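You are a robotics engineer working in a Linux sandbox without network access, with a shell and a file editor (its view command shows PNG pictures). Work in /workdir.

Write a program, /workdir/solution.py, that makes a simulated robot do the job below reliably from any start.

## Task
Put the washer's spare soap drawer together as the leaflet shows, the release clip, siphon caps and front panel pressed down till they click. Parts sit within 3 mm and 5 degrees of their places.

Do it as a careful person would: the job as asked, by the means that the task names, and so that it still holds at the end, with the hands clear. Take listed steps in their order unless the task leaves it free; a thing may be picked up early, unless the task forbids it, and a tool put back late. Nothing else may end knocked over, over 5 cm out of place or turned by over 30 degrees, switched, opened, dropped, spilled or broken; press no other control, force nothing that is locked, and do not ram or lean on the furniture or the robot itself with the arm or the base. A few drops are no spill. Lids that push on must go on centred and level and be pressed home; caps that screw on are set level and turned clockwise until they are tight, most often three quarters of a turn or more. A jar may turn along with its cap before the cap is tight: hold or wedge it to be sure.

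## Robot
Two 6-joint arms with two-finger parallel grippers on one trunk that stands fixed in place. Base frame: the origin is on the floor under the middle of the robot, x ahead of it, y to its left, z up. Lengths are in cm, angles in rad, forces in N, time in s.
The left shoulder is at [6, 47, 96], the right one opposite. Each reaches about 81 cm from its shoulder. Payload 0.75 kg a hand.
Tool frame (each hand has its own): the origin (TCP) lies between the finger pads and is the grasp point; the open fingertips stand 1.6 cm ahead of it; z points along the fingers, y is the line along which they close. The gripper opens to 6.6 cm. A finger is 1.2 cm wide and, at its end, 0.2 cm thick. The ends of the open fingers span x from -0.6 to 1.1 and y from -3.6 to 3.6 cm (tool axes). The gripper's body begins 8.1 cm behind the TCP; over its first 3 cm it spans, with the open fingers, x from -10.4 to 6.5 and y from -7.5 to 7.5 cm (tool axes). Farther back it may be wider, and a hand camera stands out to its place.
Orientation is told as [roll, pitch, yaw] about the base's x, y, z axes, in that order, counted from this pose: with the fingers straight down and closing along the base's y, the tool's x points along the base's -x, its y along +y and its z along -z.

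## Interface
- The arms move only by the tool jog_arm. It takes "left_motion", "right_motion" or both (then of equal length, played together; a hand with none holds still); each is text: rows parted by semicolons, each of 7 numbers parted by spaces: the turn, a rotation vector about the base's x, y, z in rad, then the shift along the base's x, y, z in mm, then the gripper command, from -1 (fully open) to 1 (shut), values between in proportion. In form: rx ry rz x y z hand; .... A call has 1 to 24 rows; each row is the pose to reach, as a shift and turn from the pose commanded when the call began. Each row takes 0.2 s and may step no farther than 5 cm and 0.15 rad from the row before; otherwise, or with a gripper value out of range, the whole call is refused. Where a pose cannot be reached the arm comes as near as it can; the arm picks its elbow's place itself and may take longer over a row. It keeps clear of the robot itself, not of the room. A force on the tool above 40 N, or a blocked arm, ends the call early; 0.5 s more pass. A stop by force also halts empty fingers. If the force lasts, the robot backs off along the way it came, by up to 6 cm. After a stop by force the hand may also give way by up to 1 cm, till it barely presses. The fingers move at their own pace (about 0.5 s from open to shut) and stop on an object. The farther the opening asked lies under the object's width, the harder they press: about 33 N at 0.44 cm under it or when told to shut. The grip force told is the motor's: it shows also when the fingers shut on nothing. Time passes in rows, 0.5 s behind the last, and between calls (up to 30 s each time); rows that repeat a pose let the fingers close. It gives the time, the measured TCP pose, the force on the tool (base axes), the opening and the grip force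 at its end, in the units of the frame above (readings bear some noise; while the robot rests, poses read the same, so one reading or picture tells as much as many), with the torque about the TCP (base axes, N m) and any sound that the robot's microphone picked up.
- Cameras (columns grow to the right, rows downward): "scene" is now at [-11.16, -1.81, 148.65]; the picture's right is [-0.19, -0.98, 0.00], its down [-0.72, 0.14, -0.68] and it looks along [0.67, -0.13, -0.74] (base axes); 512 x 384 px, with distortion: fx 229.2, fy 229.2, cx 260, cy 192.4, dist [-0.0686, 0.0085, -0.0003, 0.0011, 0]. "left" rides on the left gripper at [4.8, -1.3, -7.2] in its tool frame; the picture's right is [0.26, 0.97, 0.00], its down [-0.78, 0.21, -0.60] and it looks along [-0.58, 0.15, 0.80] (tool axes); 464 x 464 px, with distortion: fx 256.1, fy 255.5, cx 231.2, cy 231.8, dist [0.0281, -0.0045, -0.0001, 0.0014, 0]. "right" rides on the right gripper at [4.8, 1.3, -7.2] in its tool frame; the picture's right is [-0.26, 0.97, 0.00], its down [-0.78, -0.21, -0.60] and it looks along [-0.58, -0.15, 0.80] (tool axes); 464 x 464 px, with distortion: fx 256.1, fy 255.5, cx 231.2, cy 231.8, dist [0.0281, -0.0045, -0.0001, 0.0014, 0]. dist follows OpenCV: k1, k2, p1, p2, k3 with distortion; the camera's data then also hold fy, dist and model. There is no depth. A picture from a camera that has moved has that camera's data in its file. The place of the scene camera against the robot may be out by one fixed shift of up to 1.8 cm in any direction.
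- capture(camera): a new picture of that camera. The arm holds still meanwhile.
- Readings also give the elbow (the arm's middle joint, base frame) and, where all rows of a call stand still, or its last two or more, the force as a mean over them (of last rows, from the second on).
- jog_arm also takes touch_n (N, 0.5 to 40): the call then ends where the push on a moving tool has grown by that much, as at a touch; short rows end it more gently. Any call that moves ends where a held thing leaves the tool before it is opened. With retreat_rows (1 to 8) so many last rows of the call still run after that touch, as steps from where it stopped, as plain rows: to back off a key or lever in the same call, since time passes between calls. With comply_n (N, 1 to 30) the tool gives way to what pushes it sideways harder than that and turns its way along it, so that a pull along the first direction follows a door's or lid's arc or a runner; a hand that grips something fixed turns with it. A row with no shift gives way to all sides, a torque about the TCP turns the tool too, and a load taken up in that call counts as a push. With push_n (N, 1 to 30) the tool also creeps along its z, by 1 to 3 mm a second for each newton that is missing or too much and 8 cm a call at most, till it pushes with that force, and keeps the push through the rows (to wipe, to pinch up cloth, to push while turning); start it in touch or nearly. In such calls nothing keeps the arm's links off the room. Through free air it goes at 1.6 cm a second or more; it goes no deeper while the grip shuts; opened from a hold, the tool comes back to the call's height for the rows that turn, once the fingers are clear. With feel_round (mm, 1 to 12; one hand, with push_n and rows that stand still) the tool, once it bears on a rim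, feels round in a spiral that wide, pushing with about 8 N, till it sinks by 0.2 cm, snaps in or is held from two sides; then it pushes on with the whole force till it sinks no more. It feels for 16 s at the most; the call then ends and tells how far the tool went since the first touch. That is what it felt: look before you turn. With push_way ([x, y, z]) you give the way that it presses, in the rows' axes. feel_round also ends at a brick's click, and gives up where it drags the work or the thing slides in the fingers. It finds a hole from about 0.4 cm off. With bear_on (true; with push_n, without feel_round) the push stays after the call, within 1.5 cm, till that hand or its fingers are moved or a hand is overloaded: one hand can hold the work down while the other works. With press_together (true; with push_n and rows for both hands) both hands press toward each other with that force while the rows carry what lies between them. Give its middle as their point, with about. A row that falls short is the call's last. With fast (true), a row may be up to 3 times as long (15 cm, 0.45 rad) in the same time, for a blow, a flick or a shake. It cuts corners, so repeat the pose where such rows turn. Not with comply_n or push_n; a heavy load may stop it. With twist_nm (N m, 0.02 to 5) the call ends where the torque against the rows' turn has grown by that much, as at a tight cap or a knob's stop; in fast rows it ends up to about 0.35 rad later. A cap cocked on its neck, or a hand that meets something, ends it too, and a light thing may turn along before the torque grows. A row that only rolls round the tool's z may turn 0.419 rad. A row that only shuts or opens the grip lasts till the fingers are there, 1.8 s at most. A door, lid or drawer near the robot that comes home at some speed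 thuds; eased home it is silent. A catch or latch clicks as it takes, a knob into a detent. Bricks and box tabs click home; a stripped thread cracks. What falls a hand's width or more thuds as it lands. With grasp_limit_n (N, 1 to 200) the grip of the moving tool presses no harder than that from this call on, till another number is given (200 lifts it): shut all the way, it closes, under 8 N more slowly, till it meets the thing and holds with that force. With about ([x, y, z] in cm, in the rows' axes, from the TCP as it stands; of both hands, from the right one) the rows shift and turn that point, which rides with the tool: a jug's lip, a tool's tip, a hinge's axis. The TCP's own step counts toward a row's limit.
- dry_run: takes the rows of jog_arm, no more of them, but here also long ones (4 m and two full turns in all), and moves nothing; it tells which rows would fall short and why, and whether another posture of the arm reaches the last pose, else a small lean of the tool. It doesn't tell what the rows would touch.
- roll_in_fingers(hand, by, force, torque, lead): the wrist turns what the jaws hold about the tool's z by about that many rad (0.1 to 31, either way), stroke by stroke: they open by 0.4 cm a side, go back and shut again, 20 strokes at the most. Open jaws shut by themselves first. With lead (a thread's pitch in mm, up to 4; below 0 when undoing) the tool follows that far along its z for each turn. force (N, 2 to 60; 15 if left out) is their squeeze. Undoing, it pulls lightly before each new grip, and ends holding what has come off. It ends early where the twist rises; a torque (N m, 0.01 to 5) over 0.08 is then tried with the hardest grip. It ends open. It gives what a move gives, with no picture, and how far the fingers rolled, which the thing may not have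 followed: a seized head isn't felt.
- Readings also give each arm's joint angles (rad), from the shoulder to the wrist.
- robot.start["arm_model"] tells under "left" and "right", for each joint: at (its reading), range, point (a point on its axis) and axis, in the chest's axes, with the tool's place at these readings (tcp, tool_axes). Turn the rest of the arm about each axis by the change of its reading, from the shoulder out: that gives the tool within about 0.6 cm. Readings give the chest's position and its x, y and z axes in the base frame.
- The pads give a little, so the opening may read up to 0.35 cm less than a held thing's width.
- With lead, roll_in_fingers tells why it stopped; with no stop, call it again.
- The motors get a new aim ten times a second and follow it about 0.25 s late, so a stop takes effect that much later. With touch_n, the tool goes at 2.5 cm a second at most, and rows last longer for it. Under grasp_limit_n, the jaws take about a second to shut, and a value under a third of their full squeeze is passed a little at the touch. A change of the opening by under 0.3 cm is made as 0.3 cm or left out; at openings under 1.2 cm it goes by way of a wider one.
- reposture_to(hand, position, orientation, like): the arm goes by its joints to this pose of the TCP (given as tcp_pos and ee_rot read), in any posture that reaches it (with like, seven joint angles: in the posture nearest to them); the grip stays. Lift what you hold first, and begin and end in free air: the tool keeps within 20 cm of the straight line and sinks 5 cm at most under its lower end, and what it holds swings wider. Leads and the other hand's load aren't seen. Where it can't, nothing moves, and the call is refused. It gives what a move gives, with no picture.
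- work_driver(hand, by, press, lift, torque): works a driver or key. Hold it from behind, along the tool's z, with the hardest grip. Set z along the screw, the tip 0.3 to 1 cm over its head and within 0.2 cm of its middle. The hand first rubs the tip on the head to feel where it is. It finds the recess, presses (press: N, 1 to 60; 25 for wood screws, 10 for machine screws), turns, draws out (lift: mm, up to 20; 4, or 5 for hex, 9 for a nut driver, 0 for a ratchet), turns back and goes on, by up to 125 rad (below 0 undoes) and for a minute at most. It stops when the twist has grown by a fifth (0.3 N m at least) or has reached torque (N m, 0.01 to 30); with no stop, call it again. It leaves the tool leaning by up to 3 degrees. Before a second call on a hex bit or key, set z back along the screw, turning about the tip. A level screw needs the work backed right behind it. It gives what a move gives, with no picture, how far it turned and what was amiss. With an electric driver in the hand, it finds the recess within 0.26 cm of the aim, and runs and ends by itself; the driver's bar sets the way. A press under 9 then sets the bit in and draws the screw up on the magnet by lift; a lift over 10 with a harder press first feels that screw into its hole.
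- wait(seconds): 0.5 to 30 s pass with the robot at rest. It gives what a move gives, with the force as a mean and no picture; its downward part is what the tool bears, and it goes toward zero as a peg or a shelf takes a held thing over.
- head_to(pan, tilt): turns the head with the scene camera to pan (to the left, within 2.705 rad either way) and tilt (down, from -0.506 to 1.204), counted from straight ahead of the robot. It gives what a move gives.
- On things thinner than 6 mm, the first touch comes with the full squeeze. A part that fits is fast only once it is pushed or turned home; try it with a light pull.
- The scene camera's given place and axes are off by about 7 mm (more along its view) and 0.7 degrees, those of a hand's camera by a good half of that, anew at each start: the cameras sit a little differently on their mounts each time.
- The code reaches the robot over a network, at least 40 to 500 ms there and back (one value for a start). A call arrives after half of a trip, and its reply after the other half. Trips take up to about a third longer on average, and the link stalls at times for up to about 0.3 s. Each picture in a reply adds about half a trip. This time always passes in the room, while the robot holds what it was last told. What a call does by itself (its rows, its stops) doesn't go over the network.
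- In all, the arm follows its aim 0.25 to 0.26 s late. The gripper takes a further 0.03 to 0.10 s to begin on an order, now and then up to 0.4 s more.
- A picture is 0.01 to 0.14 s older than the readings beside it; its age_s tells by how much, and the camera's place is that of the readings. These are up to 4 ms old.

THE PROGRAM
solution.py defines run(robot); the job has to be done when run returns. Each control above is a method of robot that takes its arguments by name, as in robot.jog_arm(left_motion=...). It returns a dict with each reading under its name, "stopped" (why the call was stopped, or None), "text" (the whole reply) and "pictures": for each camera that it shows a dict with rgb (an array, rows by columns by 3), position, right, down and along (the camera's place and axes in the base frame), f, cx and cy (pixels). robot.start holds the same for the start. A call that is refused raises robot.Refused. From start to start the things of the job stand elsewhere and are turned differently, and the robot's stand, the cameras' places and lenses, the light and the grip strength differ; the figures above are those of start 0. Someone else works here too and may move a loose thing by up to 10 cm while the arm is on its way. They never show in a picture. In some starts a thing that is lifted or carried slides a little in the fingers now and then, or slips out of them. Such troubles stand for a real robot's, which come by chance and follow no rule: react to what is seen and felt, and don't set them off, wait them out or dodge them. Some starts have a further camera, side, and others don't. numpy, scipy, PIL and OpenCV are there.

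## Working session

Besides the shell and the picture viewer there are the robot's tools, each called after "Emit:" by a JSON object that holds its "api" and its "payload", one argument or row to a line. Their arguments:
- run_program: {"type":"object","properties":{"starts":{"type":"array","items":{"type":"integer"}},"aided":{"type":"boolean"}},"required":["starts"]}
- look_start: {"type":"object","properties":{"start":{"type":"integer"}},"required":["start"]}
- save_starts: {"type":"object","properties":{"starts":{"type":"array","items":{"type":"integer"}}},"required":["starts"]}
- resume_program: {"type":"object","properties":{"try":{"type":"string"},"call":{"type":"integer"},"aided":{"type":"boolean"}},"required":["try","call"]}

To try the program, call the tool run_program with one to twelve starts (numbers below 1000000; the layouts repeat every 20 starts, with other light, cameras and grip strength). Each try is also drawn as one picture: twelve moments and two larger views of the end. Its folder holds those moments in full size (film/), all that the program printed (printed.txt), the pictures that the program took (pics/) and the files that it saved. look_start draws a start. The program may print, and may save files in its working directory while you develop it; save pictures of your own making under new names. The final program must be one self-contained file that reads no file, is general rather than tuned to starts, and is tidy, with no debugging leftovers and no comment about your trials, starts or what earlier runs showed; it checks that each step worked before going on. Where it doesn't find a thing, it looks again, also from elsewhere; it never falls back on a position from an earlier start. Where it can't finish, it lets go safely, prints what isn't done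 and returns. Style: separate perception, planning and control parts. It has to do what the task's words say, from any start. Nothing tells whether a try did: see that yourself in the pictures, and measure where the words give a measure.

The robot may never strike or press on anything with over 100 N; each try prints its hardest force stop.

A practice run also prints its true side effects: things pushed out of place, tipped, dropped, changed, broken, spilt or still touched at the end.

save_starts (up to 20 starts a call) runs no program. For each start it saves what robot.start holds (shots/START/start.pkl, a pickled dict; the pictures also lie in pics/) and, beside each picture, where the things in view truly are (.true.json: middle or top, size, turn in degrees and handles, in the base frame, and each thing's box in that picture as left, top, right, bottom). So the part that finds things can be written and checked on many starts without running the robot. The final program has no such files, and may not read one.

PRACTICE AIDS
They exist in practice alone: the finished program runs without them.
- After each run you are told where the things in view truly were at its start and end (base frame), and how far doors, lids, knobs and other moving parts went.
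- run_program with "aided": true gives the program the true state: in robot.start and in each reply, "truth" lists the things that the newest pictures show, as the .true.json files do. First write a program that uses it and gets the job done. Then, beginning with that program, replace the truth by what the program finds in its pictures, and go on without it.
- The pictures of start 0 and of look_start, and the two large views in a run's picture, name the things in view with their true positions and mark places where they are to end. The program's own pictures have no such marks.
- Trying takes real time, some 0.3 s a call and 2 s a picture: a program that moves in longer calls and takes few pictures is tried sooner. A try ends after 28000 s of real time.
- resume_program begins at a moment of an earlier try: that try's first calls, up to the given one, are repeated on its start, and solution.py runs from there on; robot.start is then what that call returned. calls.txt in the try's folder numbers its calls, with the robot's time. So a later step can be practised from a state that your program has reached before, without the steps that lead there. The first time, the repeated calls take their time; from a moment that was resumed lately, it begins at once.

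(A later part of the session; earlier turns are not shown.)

View /workdir/v/a.png

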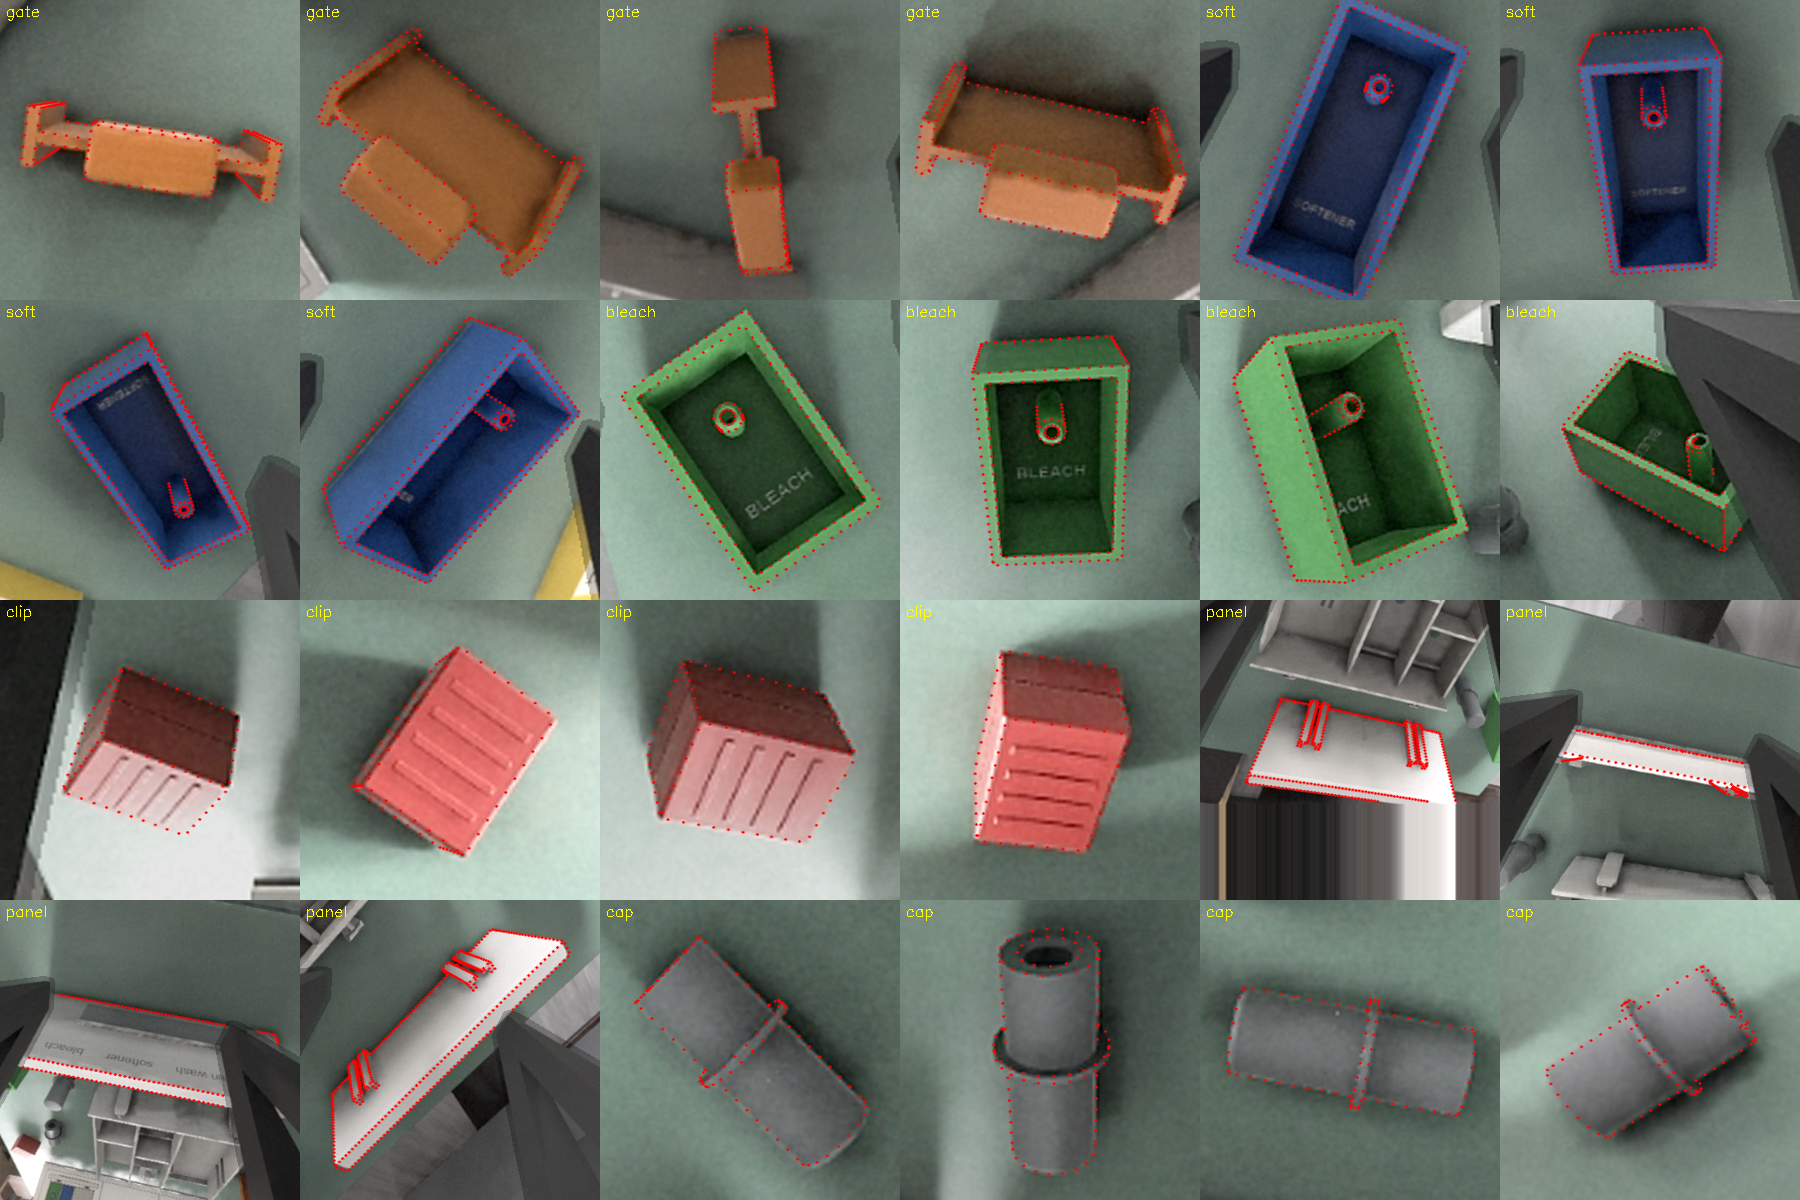

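```bash
cd /workdir && ls -la . src tools && wc -l src/* tools/*.py
```

```text
.:
total 48
drwxr-xr-x  9 agent agent 4096 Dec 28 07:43 .
drwxr-xr-x 22 root  root  4096 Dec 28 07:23 ..
drwxr-xr-x  2 agent agent 4096 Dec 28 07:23 pics
drwxr-xr-x  9 agent agent 4096 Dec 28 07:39 runs
drwxr-xr-x 22 agent agent 4096 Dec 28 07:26 shots
-rw-r--r--  1 agent agent 6436 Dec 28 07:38 solution.py
drwxr-xr-x  2 agent agent 4096 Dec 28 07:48 src
drwxr-xr-x  3 agent agent 4096 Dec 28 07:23 start0
drwxr-xr-x  2 agent agent 4096 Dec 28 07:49 tools
drwxr-xr-x  2 agent agent 4096 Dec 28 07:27 v

src:
total 32
drwxr-xr-x 2 agent agent 4096 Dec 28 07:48 .
drwxr-xr-x 9 agent agent 4096 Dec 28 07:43 ..
-rw-r--r-- 1 agent agent 1385 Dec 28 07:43 a_geometry.py
-rw-r--r-- 1 agent agent 4832 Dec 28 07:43 b_shape.py
-rw-r--r-- 1 agent agent 7158 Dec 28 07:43 d_view.py
-rw-r--r-- 1 agent agent 2560 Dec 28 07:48 e_hand.py

tools:
total 48
drwxr-xr-x 2 agent agent 4096 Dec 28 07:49 .
drwxr-xr-x 9 agent agent 4096 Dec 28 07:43 ..
-rw-r--r-- 1 agent agent 5337 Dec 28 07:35 base.py
-rw-r--r-- 1 agent agent  745 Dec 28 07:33 crop.py
-rw-r--r-- 1 agent agent 1781 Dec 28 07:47 dev.py
-rw-r--r-- 1 agent agent  616 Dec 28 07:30 dump.py
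-rw-r--r-- 1 agent agent 2997 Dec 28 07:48 fitparts.py
-rw-r--r-- 1 agent agent  594 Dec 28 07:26 m.py
-rw-r--r-- 1 agent agent 2352 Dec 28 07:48 models.py
-rw-r--r-- 1 agent agent 2748 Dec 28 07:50 par.json
-rw-r--r-- 1 agent agent 1090 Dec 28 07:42 plot.py
   60 src/a_geometry.py
   80 src/b_shape.py
  123 src/d_view.py
   47 src/e_hand.py
   96 tools/base.py
   12 tools/crop.py
   28 tools/dev.py
   10 tools/dump.py
   40 tools/fitparts.py
   12 tools/m.py
   24 tools/models.py
   17 tools/plot.py
  549 total
```

```bash
cd /workdir && cat src/a_geometry.py src/b_shape.py src/d_view.py src/e_hand.py
```

```text
import itertools

import cv2
import numpy as np
from scipy.spatial.transform import Rotation


# ======================================================================================
# Rigid motions: 4 x 4 matrices, lengths in cm
# ======================================================================================

X, Y, Z = np.eye(3)


def frame(place=(0, 0, 0), axes=None):
    pose = np.eye(4)
    pose[:3, 3] = place
    if axes is not None:
        pose[:3, :3] = axes
    return pose


def turn(vector, place=(0, 0, 0)):
    """The pose turned by a rotation vector and standing at a place."""
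    return frame(place, cv2.Rodrigues(np.asarray(vector, float))[0])


def inverse(pose):
    return frame(-pose[:3, :3].T @ pose[:3, 3], pose[:3, :3].T)


def carry(pose, points):
    return np.asarray(points, float) @ pose[:3, :3].T + pose[:3, 3]


def turn_of(pose):
    return Rotation.from_matrix(pose[:3, :3]).as_rotvec()


def gap(a, b):
    """Distance and angle between two poses."""
    return np.linalg.norm(a[:3, 3] - b[:3, 3]), np.linalg.norm(turn_of(inverse(a) @ b))


def shifted(pose, by):
    return frame(by) @ pose


def heading(vector):
    return np.arctan2(vector[1], vector[0])


def wrap(angle):
    return (angle + np.pi) % (2 * np.pi) - np.pi


def unit(vectors):
    return vectors / np.maximum(np.linalg.norm(vectors, axis=-1, keepdims=True), 1e-12)


# ======================================================================================
# Shapes: unions of boxes and upright cylinders, with the edges that a camera can see
# ======================================================================================

class Shape:
    """boxes: (x0, x1, y0, y1, z0, z1); rods: (x, y, radius, z0, z1);
    rings: circles drawn on a face, (x, y, radius, z); lines: further edges, (from, to)."""

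    def __init__(self, boxes=(), rods=(), rings=(), lines=(), step=0.25, pale_tops=False):
        spans = np.sort(np.array(boxes, float).reshape(-1, 3, 2), axis=2)
        self.low, self.high = spans[:, :, 0], spans[:, :, 1]
        self.rods = np.array(rods, float).reshape(-1, 5)
        self.step = step
        rims = [(x, y, r, z) for x, y, r, z0, z1 in self.rods for z in (z0, z1)]
        found = [edge for box in zip(self.low, self.high) for edge in self._box_edges(*box, pale_tops)]
        found += [self._circle(*circle) for circle in rims + list(rings)]
        found += [self._line(*np.array(line, float)) for line in lines]
        self.points, self.tangents, self.pale = (np.concatenate(column) for column in zip(*found))

    def _line(self, start, end, pale=(0, 0, 0)):
        count = max(1, int(np.linalg.norm(end - start) / self.step))
        points = start + np.outer((np.arange(count) + 0.5) / count, end - start)
        return points, np.tile(unit(end - start), (count, 1)), np.tile(pale, (count, 1))

    def _circle(self, x, y, radius, z):
        angles = np.linspace(0, 2 * np.pi, max(12, int(2 * np.pi * radius / self.step)), endpoint=False)
        out = np.c_[np.cos(angles), np.sin(angles), 0 * angles]
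        return (x, y, z) + radius * out, np.cross(Z, out), 0 * out

    def _box_edges(self, low, high, pale_tops):
        """The stretches of a box's edges that are outer edges of the whole shape."""
        for along, side_a, side_b in itertools.product(range(3), (-1, 1), (-1, 1)):
            a, b = [axis for axis in range(3) if axis != along]
            out_a, out_b = side_a * np.eye(3)[a], side_b * np.eye(3)[b]
            start = np.where(out_a + out_b > 0, high, low)
            end = np.where(np.arange(3) == along, high, start)
            edge = self._line(start, end, -out_a if pale_tops and out_b[2] > 0 else (0, 0, 0))
            probes = (out_a + out_b, out_a - out_b, out_b - out_a)
            free = np.all([self.distance(edge[0] + 0.02 * probe) > 0 for probe in probes], axis=0)
            yield tuple(column[free] for column in edge)

    def distance(self, points):
        """Distance of points from the solid; below zero inside."""
        beyond = np.maximum(self.low - points[:, None], points[:, None] - self.high)
        each = [np.linalg.norm(np.maximum(beyond, 0), axis=2) + np.minimum(beyond.max(axis=2), 0)]
        for x, y, radius, z0, z1 in self.rods:
            beyond = np.c_[np.hypot(points[:, 0] - x, points[:, 1] - y) - radius,
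                           np.maximum(z0 - points[:, 2], points[:, 2] - z1)]
            each.append(np.linalg.norm(np.maximum(beyond, 0), axis=1) + np.minimum(beyond.max(axis=1), 0))
        return np.column_stack(each).min(axis=1)

    def hides(self, points, eye, slack=0.02):
        """Whether the solid, shrunk by slack, lies between the eye and each point."""
        rays = points - eye
        rays[np.abs(rays) < 1e-9] = 1e-9
        ends = [(side - eye) / rays[:, None] for side in (self.low + slack, self.high - slack)]
        enter, leave = np.minimum(*ends).max(axis=2), np.maximum(*ends).min(axis=2)
        hidden = ((enter < leave) & (enter < 1) & (leave > 0)).any(axis=1)
        for x, y, radius, z0, z1 in self.rods:
            off = eye[:2] - (x, y)
            a, b = (rays[:, :2] ** 2).sum(axis=1), rays[:, :2] @ off
            root = np.sqrt(np.maximum(b * b - a * (off @ off - (radius - slack) ** 2), 0))
            ends = [(z - eye[2]) / rays[:, 2] for z in (z0 + slack, z1 - slack)]
            enter = np.maximum((-b - root) / a, np.minimum(*ends))
            leave = np.minimum((-b + root) / a, np.maximum(*ends))
            hidden |= (enter < leave) & (enter < 1) & (leave > 0)
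        return hidden

    def edges(self, eye):
        """Edge points with tangents and the way to their pale side, rods' outlines included."""
        found = [(self.points, self.tangents, self.pale)]
        for x, y, radius, z0, z1 in self.rods:
            off = eye[:2] - (x, y)
            spread = np.arccos(min(1, radius / (np.linalg.norm(off) + 1e-9)))
            for angle in heading(off) + np.array([-spread, spread]):
                foot = np.array([x + radius * np.cos(angle), y + radius * np.sin(angle), z0])
                found.append(self._line(foot, foot + (z1 - z0) * Z))
        return [np.concatenate(column) for column in zip(*found)]


# ======================================================================================
# Perception: pictures, and fitting shapes to their edges
# ======================================================================================

class View:
    """One picture. `pose` is the best knowledge of the camera's place in the base frame."""

    def __init__(self, picture):
        self.rgb = picture["rgb"].astype(np.float32)
        self.height, self.width = self.rgb.shape[:2]
        self.focal = np.array([picture["f"], picture.get("fy", picture["f"])])
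        self.centre = np.array([picture["cx"], picture["cy"]])
        self.lens = np.array(picture.get("dist", np.zeros(5)), float)
        axes = np.array([picture["right"], picture["down"], picture["along"]]).T
        self.pose = frame(picture["position"], Rotation.from_matrix(axes).as_matrix())
        self.blocked = np.zeros((self.height, self.width), bool)
        smooth = cv2.GaussianBlur(self.rgb, (0, 0), 0.6)
        level = cv2.GaussianBlur(self.rgb.mean(axis=2), (0, 0), 8)[..., None]
        self.slopes = [cv2.Scharr(smooth, -1, *order) / 32 / (0.35 * np.sqrt(level + 10))
                       for order in ((1, 0), (0, 1))]

    def pixels(self, points):
        """Pixels of points that are given in the camera's frame."""
        flat = np.clip(points[:, :2] / np.maximum(points[:, 2:], 0.1), -1.8, 1.8)
        k1, k2, p1, p2, k3 = self.lens
        x, y = flat.T
        r2 = x * x + y * y
        skew = np.c_[2 * p1 * x * y + p2 * (r2 + 2 * x * x), p1 * (r2 + 2 * y * y) + 2 * p2 * x * y]
        return (flat * (1 + r2 * (k1 + r2 * (k2 + r2 * k3)))[:, None] + skew) * self.focal + self.centre

    def rays(self, pixels):
        """Directions, in the camera's frame, in which pixels look."""
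        matrix = np.array([[self.focal[0], 0, self.centre[0]], [0, self.focal[1], self.centre[1]], [0, 0, 1]])
        flat = cv2.undistortPoints(np.array(pixels, float).reshape(-1, 1, 2), matrix, self.lens)[:, 0]
        return np.c_[flat, np.ones(len(flat))]

    def shows(self, pixels, margin=3):
        inside = np.all((pixels > margin) & (pixels < np.array([self.width, self.height]) - 1 - margin), axis=1)
        cells = np.round(pixels * inside[:, None]).astype(int)
        return inside & ~self.blocked[cells[:, 1], cells[:, 0]]

    def sample(self, image, pixels, mode=cv2.INTER_LINEAR):
        return cv2.remap(image, pixels.astype(np.float32), None, mode, borderMode=cv2.BORDER_REPLICATE)

    def edge_peaks(self, pixels, normals, signs, reach, keep=4):
        """The strongest edges across each pixel, as offsets and as weights from 0 to 1.
        Where a sign is given, only edges that get paler that way count."""
        steps = np.arange(-reach - 1, reach + 2)
        along = np.c_[-normals[:, 1], normals[:, 0]]
        grid = pixels[:, None] + steps[:, None] * normals[:, None]
        gx, gy = (sum(self.sample(slope, grid + side * along[:, None], cv2.INTER_CUBIC) for side in (-1.3, 0, 1.3)) / 3
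                  for slope in self.slopes)
        across = gx * normals[:, :1, None] + gy * normals[:, 1:, None]
        askew = np.linalg.norm(gx * along[:, :1, None] + gy * along[:, 1:, None], axis=2)
        signed = across @ (1.0, 0.35, 0.35) * signs[:, None]
        strength = np.where(signs[:, None] == 0, np.linalg.norm(across, axis=2), signed)
        before, here, after = strength[:, :-2], strength[:, 1:-1], strength[:, 2:]
        offsets = steps[1:-1] + 0.5 * (before - after) / np.minimum(before + after - 2 * here, -1e-6)
        clean = np.where((here > before) & (here >= after), np.maximum(here - askew[:, 1:-1], 0), 0)
        best = np.argsort(-clean, axis=1)[:, :keep]
        clean = np.take_along_axis(clean, best, 1)
        return np.where(clean > 0, np.take_along_axis(offsets, best, 1), 0), clean ** 2 / (clean ** 2 + 1.5 ** 2)


def seen_edges(view, shape, pose, others=()):
    """The edge points of a shape that a view shows: their places in the base frame, their
    pixels, normals in the picture, signs, and each pixel's move along its normal per cm."""
    to_camera = inverse(view.pose) @ pose
    eye = inverse(to_camera)[:3, 3]
    points, tangents, pale = shape.edges(eye)
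    near = carry(to_camera, points)
    pixels = view.pixels(near)
    keep = np.flatnonzero((near[:, 2] > 1) & view.shows(pixels))
    keep = keep[~shape.hides(points[keep], eye)]
    for other, other_pose in others:
        to_other = inverse(other_pose) @ pose
        keep = keep[~other.hides(carry(to_other, points[keep]), carry(to_other, eye), slack=-0.08)]
    near, pixels = near[keep], pixels[keep]
    moves = np.stack([view.pixels(near + 0.01 * axis) - pixels for axis in np.eye(3)], axis=2) / 0.01
    along = np.einsum("nij,nj->ni", moves, tangents[keep] @ to_camera[:3, :3].T)
    normals = unit(np.c_[-along[:, 1], along[:, 0]])
    rates = np.einsum("ni,nij->nj", normals, moves) @ view.pose[:3, :3].T
    signs = np.sign(np.einsum("nj,nj->n", rates, pale[keep] @ pose[:3, :3].T))
    return carry(pose, points[keep]), pixels, normals, signs, rates


class Fit:
    """A fitted pose, the share of its edge points that lie on an edge, and how many do."""

    def __init__(self, pose, share=0.0, count=0.0):
        self.pose, self.share, self.count = pose, share, count


def fit_shape(views, shape, start, leeway, about=None, others=(), reaches=(8, 4, 2, 2)):
    """Moves a shape from its start pose onto the edges in the views. leeway: how far it is
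    expected to turn about and shift along the axes of the frame `about` (its own, if none)."""
    about = start if about is None else about
    prior = np.diag(1 / np.square(leeway))
    change, result = np.zeros(6), Fit(start)
    for reach in reaches:
        rows, offsets, weights = [], [], []
        for view in views:
            points, pixels, normals, signs, rates = seen_edges(view, shape, result.pose, others)
            if len(points):
                local = rates @ about[:3, :3]
                rows.append(np.c_[np.cross(carry(inverse(about), points) - change[3:], local), local])
                for pile, new in zip((offsets, weights), view.edge_peaks(pixels, normals, signs, reach)):
                    pile.append(new)
        if sum(map(len, rows)) < 8:
            return Fit(start)
        rows, offsets, weights = map(np.concatenate, (rows, offsets, weights))
        step = np.zeros(6)
        for width in np.geomspace(0.6 * reach, max(0.6, 0.2 * reach), 8):
            match = weights * np.exp(-0.5 * ((offsets - (rows @ step)[:, None]) / width) ** 2)
            match /= (match.sum(axis=1, keepdims=True) + 0.25) * (2 * width) ** 2
            step = np.linalg.solve(rows.T * match.sum(axis=1) @ rows + prior,
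                                   rows.T @ (match * offsets).sum(axis=1) - prior @ change)
        change = np.r_[turn_of(turn(step[:3]) @ turn(change[:3])), change[3:] + step[3:]]
        on_edge = (weights * np.exp(-0.5 * ((offsets - (rows @ step)[:, None]) / 0.8) ** 2)).max(axis=1)
        result = Fit(about @ turn(change[:3], change[3:]) @ inverse(about) @ start, on_edge.mean(), on_edge.sum())
    return result


# ======================================================================================
# Perception: the fingers in the hand's own picture
# ======================================================================================

# Straight edges of the finger on the tool's +y side, y counted from its tip's inner edge.
FINGER_EDGES = np.array([
    [(-0.221, 0.01, 1.748), (0.790, 0.01, 1.748)], [(-0.221, 0.01, 1.748), (-2.601, 0.649, -5)],
    [(0.790, 0.01, 1.748), (1.669, 0.533, -3)], [(0.753, 0.252, 1.748), (1.740, 2.209, -3)],
    [(0.163, 0.18, -0.055), (-1.579, 0.649, -5)], [(0.163, 0.18, -0.055), (0.753, 0.46, -3)]])
# Cross-sections of that finger: z, then its spans in x and in y.
FINGER_SECTIONS = np.array([(1.75, -0.22, 0.79, 0.0, 0.26), (-3.0, -1.9, 1.75, 0.45, 2.25),
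                            (-4.2, -2.4, 2.3, 0.55, 2.9), (-6.0, -3.0, 3.3, 0.7, 3.6)])


def finger_corners(opening, side):
    """Corners of a finger's cross-sections in the tool frame."""
    return np.array([[(x, side * (y + opening / 2), z) for x in (x0, x1) for y in (y0, y1)]
                     for z, x0, x1, y0, y1 in FINGER_SECTIONS])


def finger_mask(view, mount, opening):
    mask = np.zeros((view.height, view.width), np.uint8)
    for side in (-1, 1):
        corners = finger_corners(opening, side)
        for near, far in zip(corners, corners[1:]):
            points = np.concatenate([near + share * (far - near) for share in np.linspace(0, 1, 6)])
            outline = cv2.convexHull(np.round(view.pixels(carry(inverse(mount), points))).astype(np.int32))
            cv2.fillConvexPoly(mask, outline, 1)
    return cv2.dilate(mask, cv2.getStructuringElement(cv2.MORPH_ELLIPSE, (9, 9))) > 0


def find_mount(pictures, opening, nominal):
    """The camera's true pose in the tool frame, from where the open fingers appear."""
    fingers = Shape(lines=[(edge + opening / 2 * Y) * (1, side, 1) for side in (-1, 1) for edge in FINGER_EDGES],
                    step=0.1)
    views = [View(picture) for picture in pictures]
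    for view in views:
        view.pose = nominal
    leeway = [0.005] * 3 + [0.3] * 3
    sideways = (-0.8, -0.4, 0, 0.4, 0.8)
    tries = [fit_shape(views[:1], fingers, frame(nominal[:3, :3] @ off), leeway, nominal, reaches=(10, 6, 3, 2))
             for off in itertools.product(sideways, sideways, (-0.7, 0, 0.7))]
    best = max(tries, key=lambda fit: fit.count)
    best = fit_shape(views, fingers, best.pose, leeway, nominal, reaches=(3, 2, 2))
    return Fit(inverse(best.pose) @ nominal, best.share, best.count)
```

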